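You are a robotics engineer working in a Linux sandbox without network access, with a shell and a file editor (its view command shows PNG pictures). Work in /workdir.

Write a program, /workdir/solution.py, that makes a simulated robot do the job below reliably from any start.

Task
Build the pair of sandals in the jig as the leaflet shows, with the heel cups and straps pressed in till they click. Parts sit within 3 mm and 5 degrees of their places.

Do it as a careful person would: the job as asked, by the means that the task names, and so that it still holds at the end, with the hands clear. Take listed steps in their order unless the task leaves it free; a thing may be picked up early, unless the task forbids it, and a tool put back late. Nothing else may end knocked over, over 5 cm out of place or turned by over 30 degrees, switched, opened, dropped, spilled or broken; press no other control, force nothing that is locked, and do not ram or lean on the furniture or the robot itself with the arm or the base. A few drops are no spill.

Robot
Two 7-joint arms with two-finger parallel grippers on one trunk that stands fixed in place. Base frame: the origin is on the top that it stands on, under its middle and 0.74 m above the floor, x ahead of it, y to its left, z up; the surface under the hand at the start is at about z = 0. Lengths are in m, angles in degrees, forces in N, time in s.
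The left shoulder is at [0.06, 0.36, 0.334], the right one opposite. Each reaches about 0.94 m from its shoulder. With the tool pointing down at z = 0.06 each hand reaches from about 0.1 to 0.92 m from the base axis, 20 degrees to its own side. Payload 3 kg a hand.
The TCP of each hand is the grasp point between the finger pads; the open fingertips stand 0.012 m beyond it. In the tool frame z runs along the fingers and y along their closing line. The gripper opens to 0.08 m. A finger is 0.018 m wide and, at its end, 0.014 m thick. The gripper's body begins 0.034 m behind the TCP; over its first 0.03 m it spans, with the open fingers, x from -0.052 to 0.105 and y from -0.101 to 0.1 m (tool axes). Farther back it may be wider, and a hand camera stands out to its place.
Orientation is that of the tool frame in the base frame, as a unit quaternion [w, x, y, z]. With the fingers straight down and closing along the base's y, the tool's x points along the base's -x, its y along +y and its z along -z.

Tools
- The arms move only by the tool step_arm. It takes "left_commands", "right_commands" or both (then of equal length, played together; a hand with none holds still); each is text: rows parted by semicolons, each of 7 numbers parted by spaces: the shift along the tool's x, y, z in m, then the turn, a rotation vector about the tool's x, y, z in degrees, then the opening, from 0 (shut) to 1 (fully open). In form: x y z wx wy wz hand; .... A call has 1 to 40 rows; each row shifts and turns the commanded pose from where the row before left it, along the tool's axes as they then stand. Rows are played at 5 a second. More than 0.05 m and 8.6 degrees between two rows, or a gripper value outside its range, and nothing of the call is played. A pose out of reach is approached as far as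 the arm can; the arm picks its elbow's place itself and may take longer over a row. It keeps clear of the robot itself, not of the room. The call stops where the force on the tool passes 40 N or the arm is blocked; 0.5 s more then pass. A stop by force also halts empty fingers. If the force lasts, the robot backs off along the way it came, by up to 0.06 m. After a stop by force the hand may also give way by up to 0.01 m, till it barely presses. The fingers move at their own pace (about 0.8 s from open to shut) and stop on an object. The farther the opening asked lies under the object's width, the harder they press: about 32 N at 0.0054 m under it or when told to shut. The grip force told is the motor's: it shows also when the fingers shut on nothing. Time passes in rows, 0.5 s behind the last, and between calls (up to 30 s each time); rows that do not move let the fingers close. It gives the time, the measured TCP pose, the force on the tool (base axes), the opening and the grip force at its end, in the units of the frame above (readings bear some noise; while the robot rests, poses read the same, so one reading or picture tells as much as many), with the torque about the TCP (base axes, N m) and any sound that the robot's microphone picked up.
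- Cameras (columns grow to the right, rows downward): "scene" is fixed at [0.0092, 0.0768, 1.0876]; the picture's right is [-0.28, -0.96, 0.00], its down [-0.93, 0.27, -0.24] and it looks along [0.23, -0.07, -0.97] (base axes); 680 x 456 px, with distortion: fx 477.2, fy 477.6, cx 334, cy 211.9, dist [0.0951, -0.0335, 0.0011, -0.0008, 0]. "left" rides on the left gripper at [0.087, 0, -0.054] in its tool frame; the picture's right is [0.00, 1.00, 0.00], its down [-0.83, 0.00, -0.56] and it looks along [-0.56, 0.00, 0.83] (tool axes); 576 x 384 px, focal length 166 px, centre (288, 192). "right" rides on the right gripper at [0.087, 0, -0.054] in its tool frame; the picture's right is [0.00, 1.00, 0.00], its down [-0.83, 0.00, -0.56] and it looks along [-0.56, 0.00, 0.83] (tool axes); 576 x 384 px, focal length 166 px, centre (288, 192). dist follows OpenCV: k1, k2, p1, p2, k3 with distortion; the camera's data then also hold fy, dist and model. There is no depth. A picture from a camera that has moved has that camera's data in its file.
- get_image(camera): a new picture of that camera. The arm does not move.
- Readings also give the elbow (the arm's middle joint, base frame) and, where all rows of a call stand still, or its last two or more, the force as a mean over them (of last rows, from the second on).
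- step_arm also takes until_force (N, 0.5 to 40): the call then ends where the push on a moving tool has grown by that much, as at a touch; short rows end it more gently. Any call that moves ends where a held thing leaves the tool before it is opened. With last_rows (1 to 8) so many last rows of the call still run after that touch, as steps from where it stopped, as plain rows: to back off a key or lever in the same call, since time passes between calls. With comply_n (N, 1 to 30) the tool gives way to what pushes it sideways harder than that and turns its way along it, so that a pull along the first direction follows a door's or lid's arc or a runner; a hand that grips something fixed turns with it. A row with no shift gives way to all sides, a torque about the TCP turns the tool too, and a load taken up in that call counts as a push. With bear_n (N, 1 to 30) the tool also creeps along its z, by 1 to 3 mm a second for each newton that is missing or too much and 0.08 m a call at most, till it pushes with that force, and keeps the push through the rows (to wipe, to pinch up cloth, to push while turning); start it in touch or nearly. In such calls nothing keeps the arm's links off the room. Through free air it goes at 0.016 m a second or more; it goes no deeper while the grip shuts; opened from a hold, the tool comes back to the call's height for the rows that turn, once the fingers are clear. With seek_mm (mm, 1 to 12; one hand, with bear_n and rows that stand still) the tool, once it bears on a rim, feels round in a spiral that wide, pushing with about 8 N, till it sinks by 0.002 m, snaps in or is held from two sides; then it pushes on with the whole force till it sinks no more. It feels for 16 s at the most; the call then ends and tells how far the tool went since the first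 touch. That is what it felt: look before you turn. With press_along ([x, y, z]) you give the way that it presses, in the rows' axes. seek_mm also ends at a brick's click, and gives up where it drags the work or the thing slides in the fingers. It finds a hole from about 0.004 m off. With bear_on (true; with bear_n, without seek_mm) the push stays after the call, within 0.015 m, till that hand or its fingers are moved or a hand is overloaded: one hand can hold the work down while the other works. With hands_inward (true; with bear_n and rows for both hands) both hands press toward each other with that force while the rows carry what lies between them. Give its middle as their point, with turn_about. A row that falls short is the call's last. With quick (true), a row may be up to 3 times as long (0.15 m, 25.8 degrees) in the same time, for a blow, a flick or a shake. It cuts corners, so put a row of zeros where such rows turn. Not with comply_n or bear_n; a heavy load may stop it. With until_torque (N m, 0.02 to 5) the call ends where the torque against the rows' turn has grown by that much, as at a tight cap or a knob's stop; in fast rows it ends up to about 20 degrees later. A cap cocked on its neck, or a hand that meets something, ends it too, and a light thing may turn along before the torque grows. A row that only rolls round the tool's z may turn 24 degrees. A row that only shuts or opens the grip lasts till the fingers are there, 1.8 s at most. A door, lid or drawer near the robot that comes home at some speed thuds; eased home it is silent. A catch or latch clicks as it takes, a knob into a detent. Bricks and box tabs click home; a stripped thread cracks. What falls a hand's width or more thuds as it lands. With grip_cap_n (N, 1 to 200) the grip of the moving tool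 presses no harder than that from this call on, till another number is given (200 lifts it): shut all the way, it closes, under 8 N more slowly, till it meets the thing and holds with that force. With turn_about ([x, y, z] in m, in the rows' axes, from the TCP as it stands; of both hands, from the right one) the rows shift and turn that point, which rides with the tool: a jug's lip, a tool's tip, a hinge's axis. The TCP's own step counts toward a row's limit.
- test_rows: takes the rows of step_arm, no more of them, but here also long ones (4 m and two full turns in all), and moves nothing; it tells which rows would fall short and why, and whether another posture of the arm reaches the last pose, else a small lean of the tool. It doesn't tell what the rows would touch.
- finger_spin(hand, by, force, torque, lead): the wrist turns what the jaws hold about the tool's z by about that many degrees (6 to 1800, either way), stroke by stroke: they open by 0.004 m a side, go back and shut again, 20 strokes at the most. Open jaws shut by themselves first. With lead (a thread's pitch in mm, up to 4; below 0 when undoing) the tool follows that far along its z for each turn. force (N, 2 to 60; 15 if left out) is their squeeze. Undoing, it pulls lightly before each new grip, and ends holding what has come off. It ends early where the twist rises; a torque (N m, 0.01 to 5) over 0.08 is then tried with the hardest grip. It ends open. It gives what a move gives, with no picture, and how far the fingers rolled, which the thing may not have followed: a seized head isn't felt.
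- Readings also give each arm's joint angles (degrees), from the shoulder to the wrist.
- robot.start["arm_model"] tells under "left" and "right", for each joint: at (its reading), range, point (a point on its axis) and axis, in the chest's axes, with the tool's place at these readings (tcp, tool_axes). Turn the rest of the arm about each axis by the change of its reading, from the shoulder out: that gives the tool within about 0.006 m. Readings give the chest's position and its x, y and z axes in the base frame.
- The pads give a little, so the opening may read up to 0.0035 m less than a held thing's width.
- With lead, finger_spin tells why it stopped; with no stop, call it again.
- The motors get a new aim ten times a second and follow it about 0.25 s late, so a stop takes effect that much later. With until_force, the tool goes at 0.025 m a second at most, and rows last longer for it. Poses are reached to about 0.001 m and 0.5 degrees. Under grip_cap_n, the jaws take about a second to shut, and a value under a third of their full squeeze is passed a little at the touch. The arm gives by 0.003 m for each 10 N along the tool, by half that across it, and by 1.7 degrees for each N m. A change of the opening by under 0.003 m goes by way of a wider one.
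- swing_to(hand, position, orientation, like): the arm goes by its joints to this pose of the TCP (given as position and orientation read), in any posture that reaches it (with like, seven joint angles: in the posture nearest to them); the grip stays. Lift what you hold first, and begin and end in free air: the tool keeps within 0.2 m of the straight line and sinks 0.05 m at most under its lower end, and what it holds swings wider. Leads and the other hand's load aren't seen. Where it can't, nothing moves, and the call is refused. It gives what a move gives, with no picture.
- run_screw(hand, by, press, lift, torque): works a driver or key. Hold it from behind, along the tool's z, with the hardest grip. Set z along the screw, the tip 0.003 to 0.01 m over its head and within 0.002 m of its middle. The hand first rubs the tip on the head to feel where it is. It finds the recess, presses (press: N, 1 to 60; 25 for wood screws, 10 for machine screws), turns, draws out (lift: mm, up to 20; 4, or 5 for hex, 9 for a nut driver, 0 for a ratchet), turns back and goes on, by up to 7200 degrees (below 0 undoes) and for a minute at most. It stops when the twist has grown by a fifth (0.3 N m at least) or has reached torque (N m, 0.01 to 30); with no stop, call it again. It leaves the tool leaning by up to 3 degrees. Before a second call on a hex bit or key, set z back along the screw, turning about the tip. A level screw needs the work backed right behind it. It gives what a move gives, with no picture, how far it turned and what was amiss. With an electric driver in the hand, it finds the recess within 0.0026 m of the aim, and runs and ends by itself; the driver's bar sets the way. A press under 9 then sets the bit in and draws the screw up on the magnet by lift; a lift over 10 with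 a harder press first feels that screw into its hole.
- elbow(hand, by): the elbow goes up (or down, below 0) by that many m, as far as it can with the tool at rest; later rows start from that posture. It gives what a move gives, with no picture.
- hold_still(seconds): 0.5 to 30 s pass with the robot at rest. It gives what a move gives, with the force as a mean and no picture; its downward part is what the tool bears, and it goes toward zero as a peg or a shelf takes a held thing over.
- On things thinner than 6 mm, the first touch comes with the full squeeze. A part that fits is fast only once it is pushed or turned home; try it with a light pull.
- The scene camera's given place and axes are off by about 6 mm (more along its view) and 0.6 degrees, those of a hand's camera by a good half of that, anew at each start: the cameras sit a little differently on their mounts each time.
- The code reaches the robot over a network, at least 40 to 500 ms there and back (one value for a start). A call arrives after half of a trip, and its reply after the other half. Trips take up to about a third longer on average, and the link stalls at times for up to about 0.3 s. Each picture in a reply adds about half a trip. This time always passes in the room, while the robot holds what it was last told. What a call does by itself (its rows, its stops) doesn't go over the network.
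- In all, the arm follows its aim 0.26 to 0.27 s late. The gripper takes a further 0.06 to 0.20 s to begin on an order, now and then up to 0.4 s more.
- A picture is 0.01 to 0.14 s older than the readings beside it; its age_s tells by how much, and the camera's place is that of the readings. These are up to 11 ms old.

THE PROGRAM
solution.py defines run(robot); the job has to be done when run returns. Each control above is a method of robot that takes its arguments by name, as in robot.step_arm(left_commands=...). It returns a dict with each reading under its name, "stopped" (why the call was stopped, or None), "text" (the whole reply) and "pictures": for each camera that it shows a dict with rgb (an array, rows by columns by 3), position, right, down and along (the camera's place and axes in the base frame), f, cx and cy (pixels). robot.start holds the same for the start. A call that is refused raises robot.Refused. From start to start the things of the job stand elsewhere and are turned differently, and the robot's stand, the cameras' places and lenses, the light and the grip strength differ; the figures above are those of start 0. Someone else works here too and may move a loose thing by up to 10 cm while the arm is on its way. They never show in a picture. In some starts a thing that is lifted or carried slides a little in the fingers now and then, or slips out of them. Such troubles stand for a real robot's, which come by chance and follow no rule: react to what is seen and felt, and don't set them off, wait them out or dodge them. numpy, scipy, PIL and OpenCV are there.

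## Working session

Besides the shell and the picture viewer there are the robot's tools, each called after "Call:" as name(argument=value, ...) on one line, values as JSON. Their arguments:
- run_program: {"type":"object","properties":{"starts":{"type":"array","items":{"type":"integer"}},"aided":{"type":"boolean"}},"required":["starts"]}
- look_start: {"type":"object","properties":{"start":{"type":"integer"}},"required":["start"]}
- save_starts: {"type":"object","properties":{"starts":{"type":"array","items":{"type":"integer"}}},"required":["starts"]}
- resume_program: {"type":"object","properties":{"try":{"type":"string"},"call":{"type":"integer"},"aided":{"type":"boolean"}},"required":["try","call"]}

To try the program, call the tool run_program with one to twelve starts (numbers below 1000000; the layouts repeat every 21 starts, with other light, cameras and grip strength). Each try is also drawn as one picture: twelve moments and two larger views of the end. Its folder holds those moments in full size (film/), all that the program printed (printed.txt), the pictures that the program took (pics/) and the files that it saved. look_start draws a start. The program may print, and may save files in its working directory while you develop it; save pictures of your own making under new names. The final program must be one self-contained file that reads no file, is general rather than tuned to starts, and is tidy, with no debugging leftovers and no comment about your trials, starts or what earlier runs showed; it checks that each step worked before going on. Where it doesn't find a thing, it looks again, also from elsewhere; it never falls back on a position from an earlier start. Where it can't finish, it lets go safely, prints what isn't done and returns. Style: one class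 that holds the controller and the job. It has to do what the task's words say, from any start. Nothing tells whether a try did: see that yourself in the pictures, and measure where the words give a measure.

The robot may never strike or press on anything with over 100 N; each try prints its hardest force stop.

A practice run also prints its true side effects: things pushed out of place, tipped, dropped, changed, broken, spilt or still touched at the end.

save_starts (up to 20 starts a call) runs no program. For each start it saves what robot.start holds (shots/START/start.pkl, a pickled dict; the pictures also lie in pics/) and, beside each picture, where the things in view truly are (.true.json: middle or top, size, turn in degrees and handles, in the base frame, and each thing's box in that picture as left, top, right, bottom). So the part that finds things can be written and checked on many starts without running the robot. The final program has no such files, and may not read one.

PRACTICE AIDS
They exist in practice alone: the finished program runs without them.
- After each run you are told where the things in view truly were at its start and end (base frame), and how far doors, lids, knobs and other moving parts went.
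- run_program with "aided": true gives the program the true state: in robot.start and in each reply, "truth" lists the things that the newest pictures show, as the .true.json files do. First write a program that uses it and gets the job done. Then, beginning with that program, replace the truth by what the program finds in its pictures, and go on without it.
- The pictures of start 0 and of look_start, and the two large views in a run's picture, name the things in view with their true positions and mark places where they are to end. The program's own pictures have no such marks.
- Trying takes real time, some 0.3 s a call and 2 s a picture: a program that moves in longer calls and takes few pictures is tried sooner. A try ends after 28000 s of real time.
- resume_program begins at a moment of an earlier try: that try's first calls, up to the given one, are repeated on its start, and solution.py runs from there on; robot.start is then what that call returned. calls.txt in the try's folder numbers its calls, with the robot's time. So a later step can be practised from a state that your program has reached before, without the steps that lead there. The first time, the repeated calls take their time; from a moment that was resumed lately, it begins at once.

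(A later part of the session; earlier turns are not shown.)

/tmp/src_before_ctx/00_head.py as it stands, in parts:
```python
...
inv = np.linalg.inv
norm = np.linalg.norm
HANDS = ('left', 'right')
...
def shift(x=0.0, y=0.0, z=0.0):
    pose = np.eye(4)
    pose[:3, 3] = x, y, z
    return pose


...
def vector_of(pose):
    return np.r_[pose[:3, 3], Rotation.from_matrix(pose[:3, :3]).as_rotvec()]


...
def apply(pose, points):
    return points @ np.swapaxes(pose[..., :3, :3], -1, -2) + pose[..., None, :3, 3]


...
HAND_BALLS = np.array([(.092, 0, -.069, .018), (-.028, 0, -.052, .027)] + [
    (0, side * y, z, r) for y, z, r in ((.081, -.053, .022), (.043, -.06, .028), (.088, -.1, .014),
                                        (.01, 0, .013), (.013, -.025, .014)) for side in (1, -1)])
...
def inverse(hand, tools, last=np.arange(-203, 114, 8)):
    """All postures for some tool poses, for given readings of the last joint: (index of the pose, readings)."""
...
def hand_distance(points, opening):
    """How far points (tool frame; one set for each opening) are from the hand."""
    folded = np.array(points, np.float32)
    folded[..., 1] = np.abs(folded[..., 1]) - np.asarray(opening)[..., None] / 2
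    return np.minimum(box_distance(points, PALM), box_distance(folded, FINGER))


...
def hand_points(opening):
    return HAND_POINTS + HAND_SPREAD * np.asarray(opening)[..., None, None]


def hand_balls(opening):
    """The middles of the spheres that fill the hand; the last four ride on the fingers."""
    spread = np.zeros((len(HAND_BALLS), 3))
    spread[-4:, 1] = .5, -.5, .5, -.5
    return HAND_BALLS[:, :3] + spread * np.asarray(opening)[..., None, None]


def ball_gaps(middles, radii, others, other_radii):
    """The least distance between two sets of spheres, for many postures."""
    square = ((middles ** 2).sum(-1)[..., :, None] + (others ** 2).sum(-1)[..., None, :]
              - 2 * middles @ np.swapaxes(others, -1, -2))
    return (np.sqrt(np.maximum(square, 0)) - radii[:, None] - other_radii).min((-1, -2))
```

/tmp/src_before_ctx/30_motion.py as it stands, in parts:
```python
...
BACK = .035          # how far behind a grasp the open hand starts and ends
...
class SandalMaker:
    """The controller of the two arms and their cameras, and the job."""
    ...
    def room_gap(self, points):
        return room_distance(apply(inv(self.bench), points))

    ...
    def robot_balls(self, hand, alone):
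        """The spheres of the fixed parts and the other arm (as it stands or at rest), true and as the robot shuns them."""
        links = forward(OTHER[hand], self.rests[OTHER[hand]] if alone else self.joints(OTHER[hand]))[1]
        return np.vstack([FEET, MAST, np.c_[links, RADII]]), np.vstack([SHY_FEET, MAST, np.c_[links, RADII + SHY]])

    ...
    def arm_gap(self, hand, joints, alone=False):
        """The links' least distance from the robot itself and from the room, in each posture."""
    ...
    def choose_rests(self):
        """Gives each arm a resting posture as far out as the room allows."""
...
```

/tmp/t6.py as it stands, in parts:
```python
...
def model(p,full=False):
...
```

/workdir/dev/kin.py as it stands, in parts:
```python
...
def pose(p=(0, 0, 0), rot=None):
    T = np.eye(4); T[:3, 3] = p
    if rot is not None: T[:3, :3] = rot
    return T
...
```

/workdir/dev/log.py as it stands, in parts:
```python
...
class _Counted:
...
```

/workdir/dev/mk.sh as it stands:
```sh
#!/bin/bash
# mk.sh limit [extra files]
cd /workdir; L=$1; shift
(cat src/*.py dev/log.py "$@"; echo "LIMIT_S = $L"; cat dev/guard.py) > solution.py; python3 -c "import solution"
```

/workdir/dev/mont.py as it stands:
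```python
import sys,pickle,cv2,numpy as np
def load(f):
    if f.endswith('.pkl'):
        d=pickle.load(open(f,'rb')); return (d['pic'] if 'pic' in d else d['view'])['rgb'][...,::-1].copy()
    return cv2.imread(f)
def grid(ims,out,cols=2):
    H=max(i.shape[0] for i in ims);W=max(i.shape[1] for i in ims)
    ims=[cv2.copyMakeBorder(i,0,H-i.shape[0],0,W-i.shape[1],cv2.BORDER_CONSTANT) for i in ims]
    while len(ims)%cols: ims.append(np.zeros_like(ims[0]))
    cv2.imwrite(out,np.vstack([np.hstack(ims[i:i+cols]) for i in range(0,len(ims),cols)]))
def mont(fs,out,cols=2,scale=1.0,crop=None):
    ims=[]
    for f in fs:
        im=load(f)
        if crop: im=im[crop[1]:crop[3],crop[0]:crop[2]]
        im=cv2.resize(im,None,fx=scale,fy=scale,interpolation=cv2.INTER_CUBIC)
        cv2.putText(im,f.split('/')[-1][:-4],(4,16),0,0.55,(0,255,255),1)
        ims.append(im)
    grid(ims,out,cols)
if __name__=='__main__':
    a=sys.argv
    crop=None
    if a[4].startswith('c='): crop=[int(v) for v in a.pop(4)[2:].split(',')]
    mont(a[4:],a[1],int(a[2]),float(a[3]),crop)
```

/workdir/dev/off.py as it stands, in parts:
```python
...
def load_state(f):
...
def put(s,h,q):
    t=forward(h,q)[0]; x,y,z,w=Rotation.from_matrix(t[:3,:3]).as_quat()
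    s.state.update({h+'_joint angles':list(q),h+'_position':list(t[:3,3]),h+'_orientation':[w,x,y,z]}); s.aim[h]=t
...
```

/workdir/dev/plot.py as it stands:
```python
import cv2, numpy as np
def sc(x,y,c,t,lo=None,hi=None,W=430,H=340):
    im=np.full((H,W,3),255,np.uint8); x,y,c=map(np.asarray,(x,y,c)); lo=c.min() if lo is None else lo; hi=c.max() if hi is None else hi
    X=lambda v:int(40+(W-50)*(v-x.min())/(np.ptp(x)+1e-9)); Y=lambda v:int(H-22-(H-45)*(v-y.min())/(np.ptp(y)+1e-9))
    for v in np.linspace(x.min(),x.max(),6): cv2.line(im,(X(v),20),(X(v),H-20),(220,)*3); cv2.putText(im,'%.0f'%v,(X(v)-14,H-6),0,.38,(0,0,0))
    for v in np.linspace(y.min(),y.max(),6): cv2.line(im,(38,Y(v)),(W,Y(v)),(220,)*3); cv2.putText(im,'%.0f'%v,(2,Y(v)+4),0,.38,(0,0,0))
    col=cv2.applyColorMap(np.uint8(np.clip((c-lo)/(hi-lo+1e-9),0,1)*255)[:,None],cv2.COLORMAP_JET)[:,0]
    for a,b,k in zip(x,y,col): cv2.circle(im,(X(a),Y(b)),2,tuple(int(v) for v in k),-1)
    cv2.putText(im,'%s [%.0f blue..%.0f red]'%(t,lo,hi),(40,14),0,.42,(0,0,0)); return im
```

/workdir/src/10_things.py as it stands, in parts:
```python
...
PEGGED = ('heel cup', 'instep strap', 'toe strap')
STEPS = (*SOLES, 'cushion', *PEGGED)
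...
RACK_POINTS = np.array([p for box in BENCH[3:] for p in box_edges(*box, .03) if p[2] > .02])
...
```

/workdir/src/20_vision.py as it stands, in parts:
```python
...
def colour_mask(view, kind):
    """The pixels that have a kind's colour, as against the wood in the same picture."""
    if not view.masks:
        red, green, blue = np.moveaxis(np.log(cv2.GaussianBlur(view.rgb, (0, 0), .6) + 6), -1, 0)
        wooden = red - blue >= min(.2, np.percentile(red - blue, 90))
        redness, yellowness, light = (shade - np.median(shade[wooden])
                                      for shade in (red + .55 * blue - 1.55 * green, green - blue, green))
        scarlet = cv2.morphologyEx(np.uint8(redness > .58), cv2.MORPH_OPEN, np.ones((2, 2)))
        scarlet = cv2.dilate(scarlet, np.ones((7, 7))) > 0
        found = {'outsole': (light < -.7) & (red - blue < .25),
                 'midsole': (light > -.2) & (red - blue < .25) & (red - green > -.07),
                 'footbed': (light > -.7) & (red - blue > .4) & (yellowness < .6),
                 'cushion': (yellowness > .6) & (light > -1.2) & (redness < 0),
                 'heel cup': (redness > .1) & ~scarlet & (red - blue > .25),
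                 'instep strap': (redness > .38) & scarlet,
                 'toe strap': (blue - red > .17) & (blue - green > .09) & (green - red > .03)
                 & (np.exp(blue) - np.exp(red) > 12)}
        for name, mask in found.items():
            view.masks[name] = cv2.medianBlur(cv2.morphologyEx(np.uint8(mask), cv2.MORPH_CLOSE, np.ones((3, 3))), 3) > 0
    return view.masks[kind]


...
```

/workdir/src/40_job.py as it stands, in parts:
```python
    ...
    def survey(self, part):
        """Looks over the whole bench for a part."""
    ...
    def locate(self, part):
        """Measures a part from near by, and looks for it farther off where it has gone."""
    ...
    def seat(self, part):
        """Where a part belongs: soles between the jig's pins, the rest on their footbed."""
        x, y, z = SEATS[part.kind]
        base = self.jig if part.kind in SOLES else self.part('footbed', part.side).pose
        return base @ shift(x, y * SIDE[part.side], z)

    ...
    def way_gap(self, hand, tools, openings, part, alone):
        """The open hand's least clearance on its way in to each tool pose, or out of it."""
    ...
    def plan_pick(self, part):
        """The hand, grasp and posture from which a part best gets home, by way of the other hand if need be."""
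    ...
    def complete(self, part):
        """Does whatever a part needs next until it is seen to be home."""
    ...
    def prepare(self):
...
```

```bash
cd /workdir; export OMP_NUM_THREADS=1 OPENBLAS_NUM_THREADS=1; cat > /tmp/f3.py <<'EOF'
exec(open('dev/off.py').read())
CASES=[('026_start0','heel cup',(190,-341)),('026_start0','instep strap',(176,260)),('026_start4','heel cup',(155,451)),('026_start6','heel cup',(186,308)),('026_start6','toe strap',(166,-437)),('026_start9','instep strap',(166,261)),('026_start9','toe strap',(226,392)),('026_start13','toe strap',(189,299)),('026_start19','heel cup',(222,-463)),('026_start19','toe strap',(110,-196))]
def case(st,kind,xy):
    fs=sorted(glob.glob('runs/%s/state_*.pkl'%st),key=lambda f:int(f[:-4].split('_')[-1]))
    s=load_state(fs[0]); s.choose_rests()
    for h in HANDS: put(s,h,s.rests[h])
    for p in s.parts:
        if STEPS.index(p.kind)<STEPS.index(kind): p.pose=s.seat(p); p.known=True; p.pressed=True
    p=min((p for p in s.parts if p.kind==kind),key=lambda p:norm(p.pose[:2,3]*1e3-xy))
    return s,p
if __name__=='__main__':
  for c in CASES:
    s,p=case(*c); g=p.model.grasps; tools=p.pose@g.tools
    mid=apply(p.pose,p.model.middle[None])[0]
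    print(c,'dist',round(1e3*min(norm(mid[:2]-(.06,.36*k)) for k in (1,-1))),'rests',s.rests)
    for hand in HANDS:
        gaps=s.way_gap(hand,tools,g.openings,p,True); clear=np.flatnonzero(gaps>.001)
        idx,q=inverse(hand,tools[clear]); ag=s.arm_gap(hand,q,True) if len(q) else np.zeros(0)
        print('   ',hand,'down',(tools[:,2,2]<.5).sum(),'clear',len(clear),'best gaps',np.sort(gaps)[::-1][:3]*1e3,'ik',len(set(idx)),'arm gaps',np.sort(ag)[::-1][:3]*1e3)
EOF
python3 /tmp/f3.py
```

```text
('026_start0', 'heel cup', (190, -341)) dist 136 rests {'left': array([-15., -25.,   0., 150.,   0.,  55.,   0.]), 'right': array([-15., -25.,   0., 150.,   0.,  55.,   0.])}
    left down 272 clear 0 best gaps [ 0.08 -0.08 -1.09] ik 0 arm gaps []
    right down 272 clear 0 best gaps [ 0.08 -0.08 -1.09] ik 0 arm gaps []
('026_start0', 'instep strap', (176, 260)) dist 140 rests {'left': array([-15., -25.,   0., 150.,   0.,  55.,   0.]), 'right': array([-15., -25.,   0., 150.,   0.,  55.,   0.])}
    left down 622 clear 0 best gaps [-0.04 -0.96 -1.37] ik 0 arm gaps []
    right down 622 clear 0 best gaps [-0.04 -0.96 -1.37] ik 0 arm gaps []
('026_start4', 'heel cup', (155, 451)) dist 132 rests {'left': array([-15., -25.,   0., 150.,   0.,  55.,   0.]), 'right': array([  0., -25.,   0., 150.,   0.,  55.,   0.])}
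    left down 264 clear 2 best gaps [7.86 6.14 0.9 ] ik 2 arm gaps [-50.53 -50.53 -50.58]
    right down 264 clear 2 best gaps [7.86 6.14 0.9 ] ik 0 arm gaps []
('026_start6', 'heel cup', (186, 308)) dist 136 rests {'left': array([-15., -25.,   0., 150.,   0.,  55.,   0.]), 'right': array([-15., -25.,   0., 150.,   0.,  55.,   0.])}
    left down 272 clear 0 best gaps [ 0.96 -2.04 -3.53] ik 0 arm gaps []
    right down 272 clear 0 best gaps [ 0.96 -2.04 -3.53] ik 0 arm gaps []
('026_start6', 'toe strap', (166, -437)) dist 131 rests {'left': array([-15., -25.,   0., 150.,   0.,  55.,   0.]), 'right': array([-15., -25.,   0., 150.,   0.,  55.,   0.])}
    left down 638 clear 20 best gaps [11.26  9.72  9.66] ik 0 arm gaps []
    right down 638 clear 20 best gaps [11.26  9.72  9.66] ik 20 arm gaps [45.84 45.84 45.84]
('026_start9', 'instep strap', (166, 261)) dist 136 rests {'left': array([-15., -25.,   0., 150.,   0.,  55.,   0.]), 'right': array([-15., -25.,   0., 150.,   0.,  55.,   0.])}
    left down 618 clear 0 best gaps [-7.91 -8.27 -8.27] ik 0 arm gaps []
    right down 618 clear 0 best gaps [-7.91 -8.27 -8.27] ik 0 arm gaps []
('026_start9', 'toe strap', (226, 392)) dist 179 rests {'left': array([-15., -25.,   0., 150.,   0.,  55.,   0.]), 'right': array([-15., -25.,   0., 150.,   0.,  55.,   0.])}
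    left down 564 clear 21 best gaps [5.5  5.5  5.34] ik 21 arm gaps [51.44 51.44 51.44]
    right down 564 clear 21 best gaps [5.5  5.5  5.34] ik 12 arm gaps [37.2 37.2 37.2]
('026_start13', 'toe strap', (189, 299)) dist 143 rests {'left': array([-15., -25.,   0., 150.,   0.,  55.,   0.]), 'right': array([  0., -25.,   0., 150.,   0.,  55.,   0.])}
    left down 486 clear 0 best gaps [ -9.44  -9.56 -10.69] ik 0 arm gaps []
    right down 486 clear 0 best gaps [ -9.44  -9.56 -10.69] ik 0 arm gaps []
('026_start19', 'heel cup', (222, -463)) dist 192 rests {'left': array([-15., -25.,   0., 150.,   0.,  55.,   0.]), 'right': array([-15., -25.,   0., 150.,   0.,  55.,   0.])}
    left down 264 clear 50 best gaps [24.24 23.47 22.35] ik 2 arm gaps [-76.82 -76.82 -76.88]
    right down 264 clear 50 best gaps [24.24 23.47 22.35] ik 46 arm gaps [59.76 59.76 59.76]
('026_start19', 'toe strap', (110, -196)) dist 172 rests {'left': array([-15., -25.,   0., 150.,   0.,  55.,   0.]), 'right': array([-15., -25.,   0., 150.,   0.,  55.,   0.])}
    left down 638 clear 1 best gaps [ 1.46  0.53 -2.25] ik 1 arm gaps [-10.97 -10.97 -10.97]
    right down 638 clear 1 best gaps [ 1.46  0.53 -2.25] ik 1 arm gaps [24.19 24.19 24.19]
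```

```bash
cd /workdir; export OMP_NUM_THREADS=1 OPENBLAS_NUM_THREADS=1; cat > /tmp/f4.py <<'EOF'
exec(open('/tmp/f3.py').read().split("if __name__")[0])
def breakdown(s,p,hand,tools,op):
    out={}
    for back in (0,.012,BACK):
        t=tools@shift(z=-back); pts=apply(t,hand_points(op)); large,sh=s.robot_balls(hand,True)
        cl=np.vstack([apply(s.bench,RACK_POINTS)]+[apply(o.pose,o.model.cloud) for o in s.parts if o.known and o is not p]); cl=cl[norm(cl-p.pose[:3,3],axis=1)<.25]
        d=dict(room=s.room_gap(pts).min(1),shy=ball_gaps(apply(t,hand_balls(op)),HAND_BALLS[:,3],sh[:,:3],sh[:,3]),
          parts=hand_distance(apply(inv(t),cl),op).min(1),large=(hand_distance(apply(inv(t),large[:,:3]),op)-large[:,3]).min(1))
        for k in d: out[k]=np.minimum(out.get(k,9),d[k])
    return out
if __name__=='__main__':
  for c in [CASES[i] for i in (0,1,2,3,5,7)]:
    s,p=case(*c); g=p.model.grasps; tools=p.pose@g.tools; ok=np.flatnonzero(tools[:,2,2]<.3)
    b=breakdown(s,p,'left',tools[ok],g.openings[ok]); tot=np.min(list(b.values()),0)
    print(c,np.round(vector_of(p.pose)*[1e3,1e3,1e3,57.3,57.3,57.3]))
    for i in np.argsort(-tot)[:5]: print('   ',ok[i],'w %.0f'%(g.widths[ok[i]]*1e3),'tcp',tools[ok[i],:3,3]*1e3,'z',tools[ok[i],:3,2],'y',tools[ok[i],:3,1],{k:round(float(v[i])*1e3,1) for k,v in b.items()})
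  s,p=case(*CASES[8]); print(s.plan_pick(p), s.refused)
EOF
python3 /tmp/f4.py
```

```text
('026_start0', 'heel cup', (190, -341)) [ 190. -341.   18.   21.    6.  108.]
    238 w 8 tcp [ 204.02 -358.85   41.27] z [-0.53  0.02 -0.85] y [ 0.29 -0.94 -0.2 ] {'room': 0.1, 'shy': 14.0, 'parts': 4.8, 'large': 54.9}
    232 w 8 tcp [ 202.44 -358.79   38.72] z [-0.53  0.02 -0.85] y [ 0.29 -0.94 -0.2 ] {'room': -0.1, 'shy': 12.2, 'parts': 1.8, 'large': 52.9}
    234 w 6 tcp [ 203.15 -360.11   41.58] z [-0.3   0.11 -0.95] y [ 0.29 -0.94 -0.2 ] {'room': 0.2, 'shy': -1.1, 'parts': 5.0, 'large': 42.0}
    228 w 6 tcp [ 202.24 -359.79   38.74] z [-0.3   0.11 -0.95] y [ 0.29 -0.94 -0.2 ] {'room': -0.3, 'shy': -2.3, 'parts': 3.4, 'large': 40.2}
    250 w 8 tcp [ 194.44 -360.15   42.48] z [-0.53  0.15 -0.83] y [-0.2  -0.98 -0.05] {'room': 7.6, 'shy': 4.1, 'parts': -4.1, 'large': 46.9}
('026_start0', 'instep strap', (176, 260)) [176. 260.   8.   6. -89.   5.]
    703 w 4 tcp [166.53 233.81  15.31] z [-0.28  0.01 -0.96] y [0.   1.   0.01] {'room': 1.3, 'shy': -0.0, 'parts': 12.1, 'large': 21.9}
    649 w 4 tcp [162.24 234.06  15.39] z [-0.28  0.03 -0.96] y [0.09 1.   0.01] {'room': 1.4, 'shy': -1.0, 'parts': 10.8, 'large': 25.6}
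    627 w 4 tcp [161.41 234.15  12.51] z [-0.28  0.03 -0.96] y [0.09 1.   0.01] {'room': -1.5, 'shy': -0.9, 'parts': 7.8, 'large': 24.9}
    675 w 4 tcp [165.7  233.84  12.42] z [-0.28  0.01 -0.96] y [0.   1.   0.01] {'room': -1.6, 'shy': -0.6, 'parts': 9.1, 'large': 21.2}
    598 w 4 tcp [151.79 235.92  12.88] z [-0.02  0.01 -1.  ] y [-0.33 -0.95 -0.  ] {'room': 0.8, 'shy': -2.4, 'parts': 19.2, 'large': 29.1}
('026_start4', 'heel cup', (155, 451)) [155. 451.  14.   1.   2.  47.]
    281 w 5 tcp [145.97 470.88  32.31] z [-0.37 -0.38 -0.85] y [ 0.74 -0.67 -0.02] {'room': 10.4, 'shy': 7.9, 'parts': 12.7, 'large': 52.9}
    267 w 7 tcp [145.53 469.15  29.74] z [-0.37 -0.38 -0.85] y [ 0.74 -0.67 -0.02] {'room': 7.9, 'shy': 6.1, 'parts': 11.6, 'large': 50.7}
    282 w 5 tcp [146.63 471.64  31.49] z [-0.5  -0.53 -0.69] y [-0.74  0.67  0.02] {'room': 0.9, 'shy': 3.7, 'parts': 6.4, 'large': 38.3}
    45 w 45 tcp [160.21 456.48  33.14] z [-0.37 -0.37 -0.85] y [ 0.74 -0.68 -0.02] {'room': 0.7, 'shy': 6.9, 'parts': 5.2, 'large': 52.3}
    46 w 45 tcp [161.02 457.39  32.15] z [-0.5  -0.53 -0.69] y [-0.74  0.68  0.02] {'room': -0.0, 'shy': 3.2, 'parts': 2.8, 'large': 37.8}
('026_start6', 'heel cup', (186, 308)) [186. 308.  17.  -0.   0. -50.]
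    263 w 8 tcp [196.27 322.9   41.05] z [-0.47  0.16 -0.87] y [-0.33 -0.94  0.  ] {'room': 4.4, 'shy': 7.9, 'parts': 1.0, 'large': 53.4}
    257 w 8 tcp [194.85 323.39  38.46] z [-0.47  0.16 -0.87] y [-0.33 -0.94  0.  ] {'room': 3.0, 'shy': 6.1, 'parts': -2.0, 'large': 52.1}
    199 w 5 tcp [176.75 287.86  34.08] z [-0.46  0.54 -0.71] y [ 0.77  0.64 -0.  ] {'room': -3.5, 'shy': -2.0, 'parts': -2.0, 'large': 30.0}
    175 w 7 tcp [176.06 290.05  31.96] z [-0.46  0.54 -0.71] y [ 0.77  0.64 -0.  ] {'room': -5.7, 'shy': -4.1, 'parts': -2.0, 'large': 27.8}
    43 w 45 tcp [189.88 303.63  36.68] z [-0.17  0.19 -0.97] y [-0.76 -0.65  0.  ] {'room': -6.0, 'shy': -6.1, 'parts': -3.3, 'large': 35.9}
('026_start9', 'instep strap', (166, 261)) [166. 261.   8. -59.  74.  60.]
    595 w 7 tcp [184.18 293.94  16.8 ] z [-0.23  0.14 -0.96] y [-0.47 -0.88 -0.02] {'room': -1.5, 'shy': -7.9, 'parts': 4.6, 'large': 34.0}
    661 w 4 tcp [193.4  270.48  15.49] z [ 0.    0.52 -0.85] y [-1.  0. -0.] {'room': -8.3, 'shy': -2.2, 'parts': -0.5, 'large': 18.3}
    660 w 4 tcp [193.4  270.48  15.49] z [ 0.    0.52 -0.85] y [ 1. -0.  0.] {'room': -8.3, 'shy': -2.2, 'parts': -0.5, 'large': 18.3}
    583 w 7 tcp [183.5  294.37  13.91] z [-0.23  0.14 -0.96] y [-0.47 -0.88 -0.02] {'room': -4.3, 'shy': -8.4, 'parts': 4.6, 'large': 33.1}
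    719 w 8 tcp [192.36 266.27  15.4 ] z [ 0.04  0.52 -0.85] y [-1.    0.09  0.  ] {'room': -8.6, 'shy': -5.8, 'parts': -0.4, 'large': 14.4}
('026_start13', 'toe strap', (189, 299)) [189. 299.  26. 173.  43.   1.]
    693 w 70 tcp [194.66 302.38  32.4 ] z [-0.61 -0.35 -0.71] y [-0.47  0.88 -0.03] {'room': -5.5, 'shy': -9.4, 'parts': 5.1, 'large': 25.0}
    36 w 20 tcp [203.86 270.16  18.78] z [-0.22  0.42 -0.88] y [0.88 0.47 0.01] {'room': -10.7, 'shy': 3.0, 'parts': -1.3, 'large': 38.1}
    37 w 20 tcp [203.86 270.16  18.78] z [-0.22  0.42 -0.88] y [-0.88 -0.47 -0.01] {'room': -10.7, 'shy': 32.9, 'parts': -1.3, 'large': 68.0}
    694 w 70 tcp [192.8  301.44  33.98] z [-0.43 -0.25 -0.87] y [ 0.47 -0.88  0.03] {'room': -7.1, 'shy': -10.7, 'parts': -1.3, 'large': 14.3}
    695 w 70 tcp [192.8  301.44  33.98] z [-0.43 -0.25 -0.87] y [-0.47  0.88 -0.03] {'room': 9.5, 'shy': -10.7, 'parts': 10.0, 'large': 14.3}
None {'left': array([[inf, inf, inf, inf, inf, inf, inf]]), 'right': array([[inf, inf, inf, inf, inf, inf, inf]])}
```

```bash
cd /workdir; cat dev/x1.py dev/x2.py dev/x3.py; ls runs | tail -8; for r in runs/027* runs/028* runs/029* runs/030*; do echo == $r; head -c 2500 $r/printed.txt; done
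```

```text
def _gaps(s,h):
    q=s.joints(h); t,m=forward(h,q); t=s.tool(h); w=s.width(h)
    def hg(b): return (hand_distance(apply(inv(t),b[:,:3]),w)-b[:,3]).min()*1e3
    oth=np.c_[forward(OTHER[h],s.joints(OTHER[h]))[1],RADII]; free=LINK_OF>=2
    hh=hand_distance(apply(inv(t)@s.tool(OTHER[h]),hand_points(s.width(OTHER[h]))),w).min()*1e3
    return 'hand: feet %.0f mast %.0f other %.0f own %.0f hand %.0f'%(hg(FEET),hg(MAST),hg(oth),hg(np.c_[m,RADII][LINK_OF<=3]),hh)+' arm: feet %.0f mast %.0f other %.0f'%tuple(1e3*ball_gaps(m[free],RADII[free],b[:,:3],b[:,3]) for b in (FEET,MAST,oth))+' own %.0f'%(1e3*ball_gaps(m[LINK_OF>=4],RADII[LINK_OF>=4],m[LINK_OF<=1],RADII[LINK_OF<=1]))+' q %s'%np.round(q)
def _probe(s,h,tool,way,name):
    way=unit(np.array(way,float))
    # start where my own clearance is 7 cm
    for k in range(60):
        j,c=s.postures(h,tool)
        if c[0]<np.inf and s.clearance(h,j)[0]<.075: break
        tool=shift(*way*.005)@tool
    if c[0]==np.inf or not s.travel(h,j[0],needed=False): print(name,'no start'); return
    t0=tool
    for k in range(25):
        if s.clearance(h,s.joints(h)[None])[0]<.008: print(name,'swing OK to',_gaps(s,h)); break
        tool=shift(*way*.005)@tool
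        try:
            if not s.swing(h,tool): print(name,'swing refused after',_gaps(s,h)); break
        except RuntimeError as e: print(name,e,_gaps(s,h)); break
    for k in range(12):
        if s.clearance(h,s.joints(h)[None])[0]<.008: print(name,'rows OK to',_gaps(s,h)); break
        st=s.glide(h,shift(*way*.005)@s.aim[h],.005,until_force=5)
        if st or gap(s.tool(h),s.aim[h])[0]>.003: print(name,'rows short',st,_gaps(s,h),s.state['text'][:300]); break
    s.aim[h]=s.tool(h); s.glide(h,shift(*-way*.06)@s.aim[h],.02)
def _x(s):
    s.bench=s.jig=shift(.367,-.01)
    for h in HANDS: s.set_fingers(h,.025); s.park(h)
    for yaw in (0,90,180):
        for z in (.12,.25):
            _probe(s,'left',shift(.36,-.3,z)@turn('z',yaw)@DOWN,(-1,-.15,0),'otherfoot yaw %d z %.2f'%(yaw,z))
    for yaw in (0,90,180):
        _probe(s,'left',shift(.25,.1,.12)@turn('z',yaw)@DOWN,(-.6,1,0),'ownfoot yaw %d'%yaw)
        _probe(s,'left',shift(.3,0,.12)@turn('z',yaw)@DOWN,(-1,0,0),'mast yaw %d'%yaw)
    s.park('left')
    for a,b in ((0,90),(0,0),(90,0)):
        tr=shift(.32,0,.25)@turn('x',45)@DOWN@turn('z',a)
        j,c=s.postures('right',tr)
        if c[0]<np.inf and s.travel('right',j[0],needed=False):
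            _probe(s,'left',shift(.32,.2,.25)@turn('x',-45)@DOWN@turn('z',b),(0,-1,0),'hands %d %d'%(a,b))
        s.park('left')
SandalMaker.run=_x
def _x(s):
  s.prepare()
  for side,offs in (('left',[(0,1.5),(-2.2,0)]),('right',[(0,-3),(3,0)])):
   try:
    p=s.part('cushion',side); s.pick(p); h=s.holder(p); w=OTHER[h]
    plan=s.placings(h,p,inv(p.in_hand)[None],np.array([p.width])); twin=plan.twins[0]
    s.park(w); s.travel(h,plan.joints[0])
    watched = np.vstack([apply(s.seat(p) @ shift(z=up), p.model.cloud[::4]) for up in (.02, .025)])
    s.look(w,watched,.16,[SimpleNamespace(pose=s.tool(h)@LENS)],55,20,.035)
    def rel(): return np.round(vector_of(inv(s.seat(p)@twin)@p.pose)*[1e3,1e3,1e3,57,57,57],1)
    for off in offs:
        for k in range(2):
            s.measure(h,p); s.align(h,s.seat(p)@twin@shift(off[0]*MM,off[1]*MM,.008)@inv(p.in_hand))
        st=s.glide(h,shift(z=-.008)@s.aim[h],.001,until_force=3)
        tips=(inv(s.seat(p))@s.tool(h)@shift(z=TIP))[2,3]
        print('TRY',off,'stop at',rel(),'tips',round(tips*1e3,1),bool(st))
        s.release(h); vs=[s.picture(c) for c in HANDS]; s.follow(p,vs,FREE*1,.3); print('   lies',rel())
        if p.pose[2,2]<.997 or s.height(p)>.0012:
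            o=p.pose[:3,3]-s.seat(p)[:3,3]; o[2]=0
            s.set_fingers(h,0); t=s.tool(h).copy(); t[:3,3]=p.pose[:3,3]+[0,0,.014+TIP]; s.align(h,t)
            s.glide(h,shift(z=-.014)@s.aim[h],.001,until_force=3); print('   touch top at',(inv(s.seat(p))@s.tool(h)@shift(z=TIP))[2,3]*1e3)
            st=s.glide(h,shift(*(-o*1.3+[0,0,-.002]))@s.aim[h],.001,until_force=8)
            print('   dragged',bool(st),s.state[h+'_force'],o*1e3,(inv(s.seat(p))@s.tool(h)@shift(z=TIP))[2,3]*1e3)
            s.glide(h,shift(z=.035)@s.aim[h],.01); s.set_fingers(h,.036)
            s.follow(p,[s.picture(c) for c in HANDS],FREE*1,.3); print('   now lies',rel())
        if off is offs[-1]: break
        s.set_fingers(h,.038)
        t=s.tool(h).copy(); t[:2,3]=p.pose[:2,3]; t[2,3]=s.seat(p)[2,3]+TIP+.012; s.align(h,t)
        s.glide(h,shift(z=-.009)@s.aim[h],.001,until_force=3); print('   tips touch at',(inv(s.seat(p))@s.tool(h)@shift(z=TIP))[2,3]*1e3)
        p.width=s.set_fingers(h,0); print('   width',p.width)
        p.in_hand=inv(s.tool(h))@p.pose; s.held[h]=p; s.glide(h,shift(z=.015)@s.aim[h],.003)
   except RuntimeError as e: print(e); s.back_off()
SandalMaker.run=_x


def run(robot):
    import re
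    s = SandalMaker(_Counted(robot)); s.find_jig(); s.choose_rests()
    for h in HANDS: s.park(h)
    rng = np.random.default_rng(0); h = 'right'
    q, c = s.postures(h, shift(.25, .1, .16) @ DOWN); s.travel(h, q[0])
    for op in (.08, .02):
        s.set_fingers(h, op)
        for ang, tilt, yaw in ((-70, 50, 90), (-50, 55, 90), (-60, 50, 60), (-40, 45, 110), (-80, 50, 20)):
            d = np.array([np.cos(np.radians(ang)), np.sin(np.radians(ang)), 0])
            R = turn('z', ang) @ turn('y', tilt) @ turn('z', yaw) @ DOWN
            line = np.array([shift(*(np.array([.06, .36, .04]) + d * r)) @ R for r in np.arange(.2, .09, -.003)])
            way = [s.aim[h], shift(.03, -.05, .05) @ line[0]] + list(line)
            text = ';'.join(' '.join('%.5f' % v for v in (*st[:3], *np.degrees(st[3:]), op / .08)) for st in [vector_of(inv(x) @ y) for x, y in zip(way, way[1:])])
            r = robot.test_rows(right_commands=text)['text']
            g = ball_gaps(apply(line, hand_balls(op)), HAND_BALLS[:, 3], SHY_FEET[:, :3], SHY_FEET[:, 3])
            print(op, ang, 'model row', np.argmax(g < 0) + 2, r[r.find('('):])
026_start6
026_start9
027_start6
028_start0
028_start4
028_start6
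029_start6
030_start6
== runs/027_start6
   13 c3  jig 0.8173 [ 0.3671 -0.0146  0.0005  0.     -0.      0.0023]
0.6399168968200684 {'stopped': None, 'text': "right hand would fall short: row 20, 21, 22, 23, 24, 25, 26, 27, 28, 29, 30, 31, 32, 33, 34, 35, 36, 37, 38, 39 (row 20: the arm would meet the robot's body; short by 0.005 m and 0.0 degrees; no clear posture reaches the last pose from here)", 'right hand would fall short': "row 20, 21, 22, 23, 24, 25, 26, 27, 28, 29, 30, 31, 32, 33, 34, 35, 36, 37, 38, 39 (row 20: the arm would meet the robot's body; short by 0.005 m and 0.0 degrees; no clear posture reaches the last pose from here)", 'truth': [{'name': 'left sandal outsole', 'centre': [0.412, 0.365, 0.02], 'size': [0.185, 0.079, 0.006], 'yaw': 0.0, 'tilt': 0, 'foot_top_z': [0.017, 0.023]}, {'name': 'left sandal midsole', 'centre': [0.412, 0.17, 0.022], 'size': [0.185, 0.079, 0.009], 'yaw': 0.0, 'tilt': 0, 'foot_top_z': [0.017, 0.026]}, {'name': 'left sandal footbed', 'centre': [0.412, 0.268, 0.02], 'size': [0.185, 0.079, 0.005], 'yaw': 0.0, 'tilt': 0, 'foot_top_z': [0.017, 0.022]}, {'name': 'heel cushion', 'centre': [0.252, 0.145, 0.021], 'size': [0.026, 0.026, 0.008], 'yaw': -90.0, 'tilt': 0, 'foot_top_z': [0.017, 0.026]}, {'name': 'right sandal outsole', 'centre': [0.412, -0.385, 0.02], 'size': [0.185, 0.079, 0.006], 'yaw': 0.0, 'tilt': 0, 'foot_top_z': [0.017, 0.023]}, {'name': 'right sandal midsole', 'centre': [0.412, -0.19, 0.022], 'size': [0.185, 0.079, 0.009], 'yaw': 0.0, 'tilt': 0, 'foot_top_z': [0.017, 0.026]}, {'name': 'right sandal footbed', 'centre': [0.412, -0.288, 0.02], 'size': [0.185, 0.079, 0.005], 'yaw': 0.0, 'tilt': 0, 'foot_top_z': [0.017, 0.022]}, {'name': 'heel cushion', 'centre': [0.252, -0.165, 0.021], 'size': [0.026, 0.026, 0.008], 'yaw':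 -90.0, 'tilt': 0, 'foot_top_z': [0.017, 0.026]}, {'name': 'heel cup', 'centre': [0.186, 0.309, 0.025], 'size': [0.04, 0.045, 0.05], 'yaw': -50.0, 'tilt': 0, 'foot_top_z': [0.0, 0.05]}, {'name': 'instep strap', 'centre': [0.202, 0.019, 0.03], 'size': [0.02, 0.06, 0.06], 'yaw': 178.0, 'tilt': 1, 'foot_top_z': [0.0, 0.06]}, {'name': 'toe strap', 'centre': [0.185, 0.146, 0.024], 'size': [0.02, 0.07, 0.046], 'yaw': -131.0, 'tilt': 176, 'foot_top_z': [-0.002, 0.049]}, {'name': 'heel cup', 'centre': [0.182, -0.176, 0.025], 'size': [0.04, 0.045, 0.05], 'yaw': -149.0, 'tilt': 0, 'foot_top_z': [0.0, 0.05]}, {'name': 'instep strap', 'centre': [0.325, -0.489, 0.01], 'size': [0.02, 0.06, 0.06], 'yaw': 105.0, 'tilt': 90, 'foot_top_z': [0.0, 0.0== runs/028_start0
   13 c3  jig 0.792 [ 0.3643 -0.1281  0.0007 -0.0001 -0.0001 -0.0086]
280
real 239 s, cpu 26 s
== runs/028_start4
   13 c3  jig 0.8073 [ 0.3814  0.0997  0.001  -0.     -0.0002 -0.0014]
280
real 249 s, cpu 28 s
== runs/028_start6
   13 c3  jig 0.8206 [ 0.3671 -0.0146  0.0005  0.     -0.      0.0024]
280
real 249 s, cpu 27 s
== runs/029_start6
   12 c3  jig 0.8257 [ 0.3671 -0.0146  0.0005  0.     -0.0001  0.0024]
0.08 0 model row 18 (row 1: joint 6 at its end (1 is at the shoulder); short by 1.154 m and 142.0 degrees; no clear posture reaches the last pose from here)
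0.08 30 model row 19 (row 1: joint 6 at its end (1 is at the shoulder); short by 1.151 m and 150.0 degrees; no clear posture reaches the last pose from here)
0.08 -30 model row 20 (row 1: joint 6 at its end (1 is at the shoulder); short by 1.154 m and 142.0 degrees; no clear posture reaches the last pose from here)
0.08 20 model row 18 (row 1: joint 6 at its end (1 is at the shoulder); short by 1.15 m and 145.0 degrees; no clear posture reaches the last pose from here)
0.02 0 model row 22 (row 1: joint 6 at its end (1 is at the shoulder); short by 1.154 m and 142.0 degrees; no clear posture reaches the last pose from here)
0.02 30 model row 25 (row 1: joint 6 at its end (1 is at the shoulder); short by 1.151 m and 150.0 degrees; no clear posture reaches the last pose from here)
0.02 -30 model row 25 (row 1: joint 6 at its end (1 is at the shoulder); short by 1.154 m and 142.0 degrees; no clear posture reaches the last pose from here)
0.02 20 model row 21 (row 1: joint 6 at its end (1 is at the shoulder); short by 1.15 m and 145.0 degrees; no clear posture reaches the last pose from here)
real 26 s, cpu 8 s
== runs/030_start6
   12 c3  jig 0.8196 [ 0.3671 -0.0146  0.0005  0.     -0.      0.0022]
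0.08 -70 model row 18 (row 21: the arm would meet the robot's body; short by 0.006 m and 0.0 degrees; no clear posture reaches the last pose from here)
0.08 -50 model row 19 (row 21: the arm would meet the robot's body; short by 0.004 m and 0.0 degrees; no clear posture reaches the last pose from here)
0.08 -60 model row 20 (row 21: the arm would meet the robot's body; short by 0.003 m and 0.0 degrees; no clear posture reaches the last pose from here)
0.08 -40 model row 18 (row 20: the arm would meet the robot's body; short by 0.005 m and 0.0 degrees; no clear posture reaches the last pose from here)
0.08 -80 model row 28 (row 29: the arm would meet the robot's body; short by 0.005 m and 0.0 degrees; no clear posture reaches the last pose from here)
0.02 -70 model row 22 (row 24: the arm would meet the robot's body; short by 0.003 m and 0.0 degrees; no clear posture reaches the last pose from here)
0.02 -50 model row 25 (row 27: the arm would meet the robot's body; short by 0.006 m and 0.0 degrees; no clear posture reaches the last pose from here)
0.02 -60 model row 25 (row 26: the arm would meet the robot's body; short by 0.003 m and 0.0 degrees; no clear posture reaches the last pose from here)
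0.02 -40 model row 21 (row 22: the arm would meet the robot's body; short by 0.003 m and 0.0 degrees; no clear posture reaches the last pose from here)
0.02 -80 model row 28 (row 29: the arm would meet the robot's body; short by 0.005 m and 0.0 degrees; no clear posture reaches the last pose from here)
real 24 s, cpu 8 s
```

```bash
cd /workdir; grep -h "ownfoot\|otherfoot\|mast yaw" runs/*/printed.txt | cut -c1-220; ls runs/028_start6; ls /tmp/*.py | tr '\n' ' '
```

```text
otherfoot yaw 0 z 0.12 swing refused after hand: feet 76 mast 268 other 70 own 279 hand 99 arm: feet 167 mast 60 other 18 own 225 q [64. 43.  8. 87. -7. 50. 75.]
otherfoot yaw 0 z 0.25 no start
otherfoot yaw 90 z 0.12 swing refused after hand: feet 47 mast 268 other 41 own 335 hand 114 arm: feet 110 mast 134 other 24 own 225 q [  42.   50.   39.   88.  -36.   56. -177.]
otherfoot yaw 90 z 0.12 rows OK to hand: feet 17 mast 258 other 6 own 309 hand 126 arm: feet 88 mast 171 other 22 own 226 q [  29.   69.   69.   86.  -67.   71. -163.]
otherfoot yaw 90 z 0.25 swing OK to hand: feet 132 mast 289 other 11 own 325 hand 70 arm: feet 209 mast 134 other 7 own 227 q [  40.   41.   47.   84.  -31.   68. -179.]
otherfoot yaw 90 z 0.25 rows OK to hand: feet 132 mast 289 other 11 own 325 hand 70 arm: feet 209 mast 134 other 7 own 227 q [  40.   41.   47.   84.  -31.   68. -179.]
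otherfoot yaw 180 z 0.12 swing refused after hand: feet 131 mast 271 other 128 own 281 hand 97 arm: feet 166 mast 49 other 18 own 225 q [  69.   43.    2.   87.   -2.   50. -108.]
otherfoot yaw 180 z 0.25 swing refused after hand: feet 129 mast 255 other 31 own 260 hand 85 arm: feet 212 mast 112 other 24 own 227 q [ 46.  38.  41.  86. -26.  66. -88.]
otherfoot yaw 180 z 0.25 rows short None hand: feet 115 mast 244 other 14 own 256 hand 90 arm: feet 202 mast 115 other 31 own 226 q [ 40.  43.  53.  86. -35.  69. -82.] time_s: 141.0
ownfoot yaw 0 rows OK to hand: feet 16 mast 140 other 404 own 6 hand 573 arm: feet 85 mast 166 other 366 own 16 q [ -96.   13.  152.  172.  163.  -21. -107.]
mast yaw 0 swing OK to hand: feet 212 mast 6 other 171 own 212 hand 354 arm: feet 252 mast 13 other 205 own 103 q [ 60.  -2.  12. 160.   2.  22.  71.]
mast yaw 0 rows OK to hand: feet 212 mast 6 other 171 own 212 hand 354 arm: feet 252 mast 13 other 205 own 103 q [ 60.  -2.  12. 160.   2.  22.  71.]
ownfoot yaw 90 rows short None hand: feet 23 mast 148 other 409 own 14 hand 582 arm: feet 89 mast 163 other 365 own 13 q [-94.  14. 151. 172. 161. -21. -14.] time_s: 259.6
mast yaw 90 swing OK to hand: feet 215 mast 6 other 188 own 231 hand 371 arm: feet 232 mast 55 other 205 own 84 q [ -27.   17.   91.  158.  -38.   28. -170.]
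mast yaw 90 rows OK to hand: feet 215 mast 6 other 188 own 231 hand 371 arm: feet 232 mast 55 other 205 own 84 q [ -27.   17.   91.  158.  -38.   28. -170.]
ownfoot yaw 180 swing refused after hand: feet 54 mast 122 other 362 own 40 hand 518 arm: feet 140 mast 106 other 374 own 27 q [ 142.   24. -108.  167. -130.  -30.  -13.]
ownfoot yaw 180 rows short None hand: feet 45 mast 124 other 370 own 35 hand 529 arm: feet 131 mast 163 other 382 own 24 q [ 163.   11. -122.  165. -156.  -23.   18.] time_s: 320.7
mast yaw 180 swing OK to hand: feet 211 mast 48 other 170 own 192 hand 358 arm: feet 249 mast 4 other 180 own 102 q [  26.   -4.   49.  161.    6.   22. -112.]
mast yaw 180 rows OK to hand: feet 211 mast 48 other 170 own 192 hand 358 arm: feet 249 mast 4 other 180 own 102 q [  26.   -4.   49.  161.    6.   22. -112.]
calls.txt
film
film.png
pics
printed.txt
solution.py
tests.pkl
/tmp/a1.py /tmp/a2.py /tmp/a3.py /tmp/c1.py /tmp/c2.py /tmp/e.py /tmp/e1.py /tmp/e2.py /tmp/f.py /tmp/f1.py /tmp/f2.py /tmp/f3.py /tmp/f4.py /tmp/next.py /tmp/o.py /tmp/p1.py /tmp/p2.py /tmp/t.py /tmp/t1.py /tmp/t10.py /tmp/t11.py /tmp/t2.py /tmp/t3.py /tmp/t4.py /tmp/t5.py /tmp/t6.py /tmp/t7.py /tmp/t8.py /tmp/t9.py /tmp/x_touch.py 
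```

```bash
cd /workdir; sed -n '/^def run(robot):$/,$p' runs/028_start6/solution.py | awk '/import re|rng = /{f=1} f' | head -50; for f in /tmp/t5.py /tmp/t6.py /tmp/t7.py; do echo "## $f"; cat $f; done
```

```text
    import re
    s = SandalMaker(_Counted(robot)); s.find_jig(); s.choose_rests()
    for h in HANDS: s.park(h)
    rng = np.random.default_rng(int(abs(s.jig[1, 3]) * 1e5)); log = []
    for h, foot, t, n in (('right', .36, shift(.3, .15, .16) @ DOWN, 170), ('right', -.36, shift(.33, -.3, .16) @ DOWN, 110)):
        q, c = s.postures(h, t); s.travel(h, q[0]); done = 0
        for k in range(4000):
            if done >= n: break
            R = turn('z', rng.uniform(0, 360)); R = R @ turn('y', rng.uniform(0, 60) if k % 3 else 0) @ inv(R) @ turn('z', rng.uniform(-150, 150)) @ DOWN
            ang = np.radians(rng.uniform(-90, 40) if foot > 0 else rng.uniform(-90, 90)); d = np.array([np.cos(ang), np.sin(ang), 0])
            line = np.array([shift(*(np.array([.06, foot, 0]) + d * r)) @ R for r in np.arange(.34, .06, -.003)]); line[:, 2, 3] = rng.uniform(.015, .09) if k % 5 else rng.uniform(.1, .2)
            balls = np.vstack([FEET, np.c_[forward('left' if foot > 0 else 'right', READY)[1], RADII][:3]])
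            g = (hand_distance(apply(inv(line), balls[:, :3]), np.full(len(line), .04)) - balls[:, 3]).min(1)
            first = np.flatnonzero(g < .085)[0]; line = line[first:first + 36]
            ends = s.postures(h, line[[0, 18]], s.joints(h), True)[1]
            if not np.isfinite(ends).all() or ends.max() > 110: continue
            way = [s.aim[h], shift(z=.08) @ line[0]] + list(line)
            steps = [vector_of(inv(x) @ y) for x, y in zip(way, way[1:])]
            op = rng.choice([.25, 1])
            text = ';'.join(' '.join('%.5f' % v for v in (*st[:3], *np.degrees(st[3:]), op)) for st in steps)
            try: r = robot.test_rows(right_commands=text)['text']
            except robot.Refused as e: print(e); continue
            log.append((foot, np.array(way), op, r)); done += 1
            _pk.dump(log, open('tests.pkl', 'wb'))
    print(len(log))
LIMIT_S = 900


import os as _os, sys as _sys, threading as _th, time as _time, signal as _sig
_inner = run
def run(robot):
    def ring(*a): raise SystemError('WATCHDOG')
    def bark(): print('WATCHDOG hard', flush=True); _os._exit(3)
    try: _sig.signal(_sig.SIGALRM, ring); _sig.alarm(LIMIT_S)
    except ValueError as e: print('no alarm', e)
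    t = _th.Timer(LIMIT_S + 40, bark); t.daemon = True; t.start(); t0 = _time.time()
    try: _inner(robot)
    except SystemError as e: print("DEV STOP", e)
    finally: t.cancel(); print('real %.0f s, cpu %.0f s' % (_time.time() - t0, _time.process_time()))
## /tmp/t5.py
exec(open('dev/off.py').read())
D=pickle.load(open('/tmp/D.pkl','rb'))
d=[x for x in D if 'body' in x[3] or 'other' in x[3]]
rows=[]
for foot,t,op,why,*_ in d:
    balls=np.vstack([FEET[:6] if foot>0 else FEET[6:],np.c_[forward('left' if foot>0 else 'right',READY)[1],RADII][:5]])
    B=hand_boxes(op*.08); loc=apply(inv(t),balls[:,:3])
    G=np.array([box_distance(loc,[b])-balls[:,3] for b in B]); i,j=np.unravel_index(G.argmin(),G.shape)
    pl=np.clip(loc[j],B[i][0],B[i][1]); pw=apply(t,pl[None])[0]-[.06,foot,0]
    rows.append((G.min()*1e3,i,j,*pl*1e3,np.degrees(np.arctan2(pw[1],pw[0])),pw[2]*1e3,np.hypot(*pw[:2])*1e3,op,foot,'other' in why))
R=np.array(rows)
from plot import sc
b=R[:,11]==0
ims=[sc(R[b,8],R[b,7],R[b,1],'r,z by box'),sc(R[b,6],R[b,0],R[b,7],'angle,gap by z'),sc(R[b,7],R[b,0],R[b,1],'z,gap by box'),
sc(R[b,3],abs(R[b,4]),R[b,0],'hand xy by gap',15,45),sc(abs(R[b,4]),R[b,5],R[b,0],'hand yz by gap',15,45),sc(R[~b,7],R[~b,0],R[~b,1],'other arm: z,gap')]
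cv2.imwrite('v/a.png',np.vstack([np.hstack(ims[:3]),np.hstack(ims[3:])]))
## /tmp/t6.py
exec(open('dev/off.py').read())
from plot import sc
from scipy.optimize import least_squares
D=pickle.load(open('/tmp/D.pkl','rb'))
d=[x for x in D if 'body' in x[3]]
T=np.array([x[1] for x in d]); F=np.array([x[0] for x in d]); OP=np.array([x[2]*.08 for x in d])
def model(p,full=False):
    y1,z1,r1,y2,z2,r2,x4,z4,r4,x5,z5,r5,r6,R0,R1,R2,zt,y3,r3=p/1e3
    S=np.array([(0,y1,z1,r1),(0,-y1,z1,r1),(0,y2,z2,r2),(0,-y2,z2,r2),(0,y3,-.06,r3),(0,-y3,-.06,r3),(x4,0,z4,r4),(x5,0,z5,r5),(0,.008,.005,r6),(0,-.008,.005,r6),(0,.013,-.025,r6+.004),(0,-.013,-.025,r6+.004),(0,0,-.14,.046)])
    P=np.tile(S[:,:3],(len(T),1,1)); P[:,8:12,1]+=np.array([1,-1,1,-1])*OP[:,None]/2
    W=apply(T,P); r=np.hypot(W[...,0]-.06,W[...,1]-F[:,None]); z=W[...,2]
    G=np.hypot(r,np.maximum(z-zt,0))-np.interp(z,(0,.06,.14),(R0,R1,R2))-S[:,3]
    k=G.argmin(1); i=np.arange(len(T))
    if full: return G.min(1)*1e3,k,z[i,k]*1e3,np.degrees(np.arctan2(W[i,k,1]-F,W[i,k,0]-.06))
    return np.r_[G.min(1)*1e3,(p-p0)*.15]
p0=np.array([80,-55,22,80,-105,20,90,-58,20,-38,-52,15,10,112,104,100,120,45,32.])
r=least_squares(model,p0,loss='cauchy',f_scale=2); print(r.x.round(1))
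g,k,z,a=model(r.x,True); print(np.percentile(g,[0,2,5,10,25,50,75,90,95,98,100]))
cv2.imwrite('v/a.png',np.hstack([sc(z,np.clip(g,-20,20),k,'z,gap by ball'),sc(a,np.clip(g,-20,20),z,'angle,gap by z'),sc(k,np.clip(g,-20,20),OP*1e3,'ball,gap by opening')]))
## /tmp/t7.py
exec(open('dev/off.py').read())
from scipy.optimize import least_squares
D=pickle.load(open('/tmp/D.pkl','rb'))
def balls(p):
    y1,z1,r1,y2,r2,x4,z4,r4,x5,r5,r6,y6,z6,y3,r3=p[:15]/1e3
    return np.array([(0,s*y,z,r) for s in (1,-1) for y,z,r in ((y1,z1,r1),(y2,-.1,r2),(y3,-.06,r3),(.04+y6,z6,r6),(.053,-.025,.014))]+[(x4,0,z4,r4),(x5,0,-.052,r5)])
def feet(p,f): return np.array([(.06,f,z/1e3,r/1e3) for z,r in ((0,p[15]),(45,p[16]),(85,p[16]),(p[17],p[16]))])
def G(p,d):
    S=balls(p); return np.array([ball_gaps(apply(x[1],S[:,:3])[None],S[:,3],feet(p,x[0])[:,:3],feet(p,x[0])[:,3])[0] for x in d])*1e3
d=[x for x in D if 'body' in x[3]]
p0=np.array([80,-52,22,85,17,91,-68,18,-29,26,10,8,4,43,29,112,107,126.])
r=least_squares(lambda p:np.r_[G(p,d),(p-p0)*.4],p0,loss='cauchy',f_scale=2); print(r.x.round(1)); p=r.x
print(np.percentile(G(p,d),[0,2,5,10,25,50,75,90,95,98,100]))
print(balls(p)*1e3)
o=[x for x in D if 'other' in x[3]]; S=balls(p); m=forward('left',READY+[-15,0,0,0,0,0,0])[1]
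g=np.array([ball_gaps(apply(x[1],S[:,:3])[None],S[:,3],m,RADII)[0] for x in o])*1e3
print(np.c_[g,G(p,o)][np.argsort(g)].T.round())
g=np.array([ball_gaps(apply(x[1],S[:,:3])[None],S[:,3],m,RADII)[0] for x in d if x[0]>0])*1e3; print(np.sort(g)[:20].round())
```

```bash
cd /workdir; cat > dev/x4.py <<'EOF'


def run(robot):
    s = SandalMaker(_Counted(robot)); s.prepare()
    for part in s.parts:
        if not part.known: print('UNKNOWN', part.side, part.kind); s.survey(part)
        if part.kind in PEGGED and part.known and min(norm(part.pose[:2, 3] - (.06, .36 * k)) for k in (1, -1)) < .16:
            try: s.locate(part)
            except RuntimeError as e: print(e)
    globals()['_complete'] = lambda s, p: None
    s.complete(s.parts[0])
EOF
dev/mk.sh 1200 dev/x4.py
```

```text
(no output)
```

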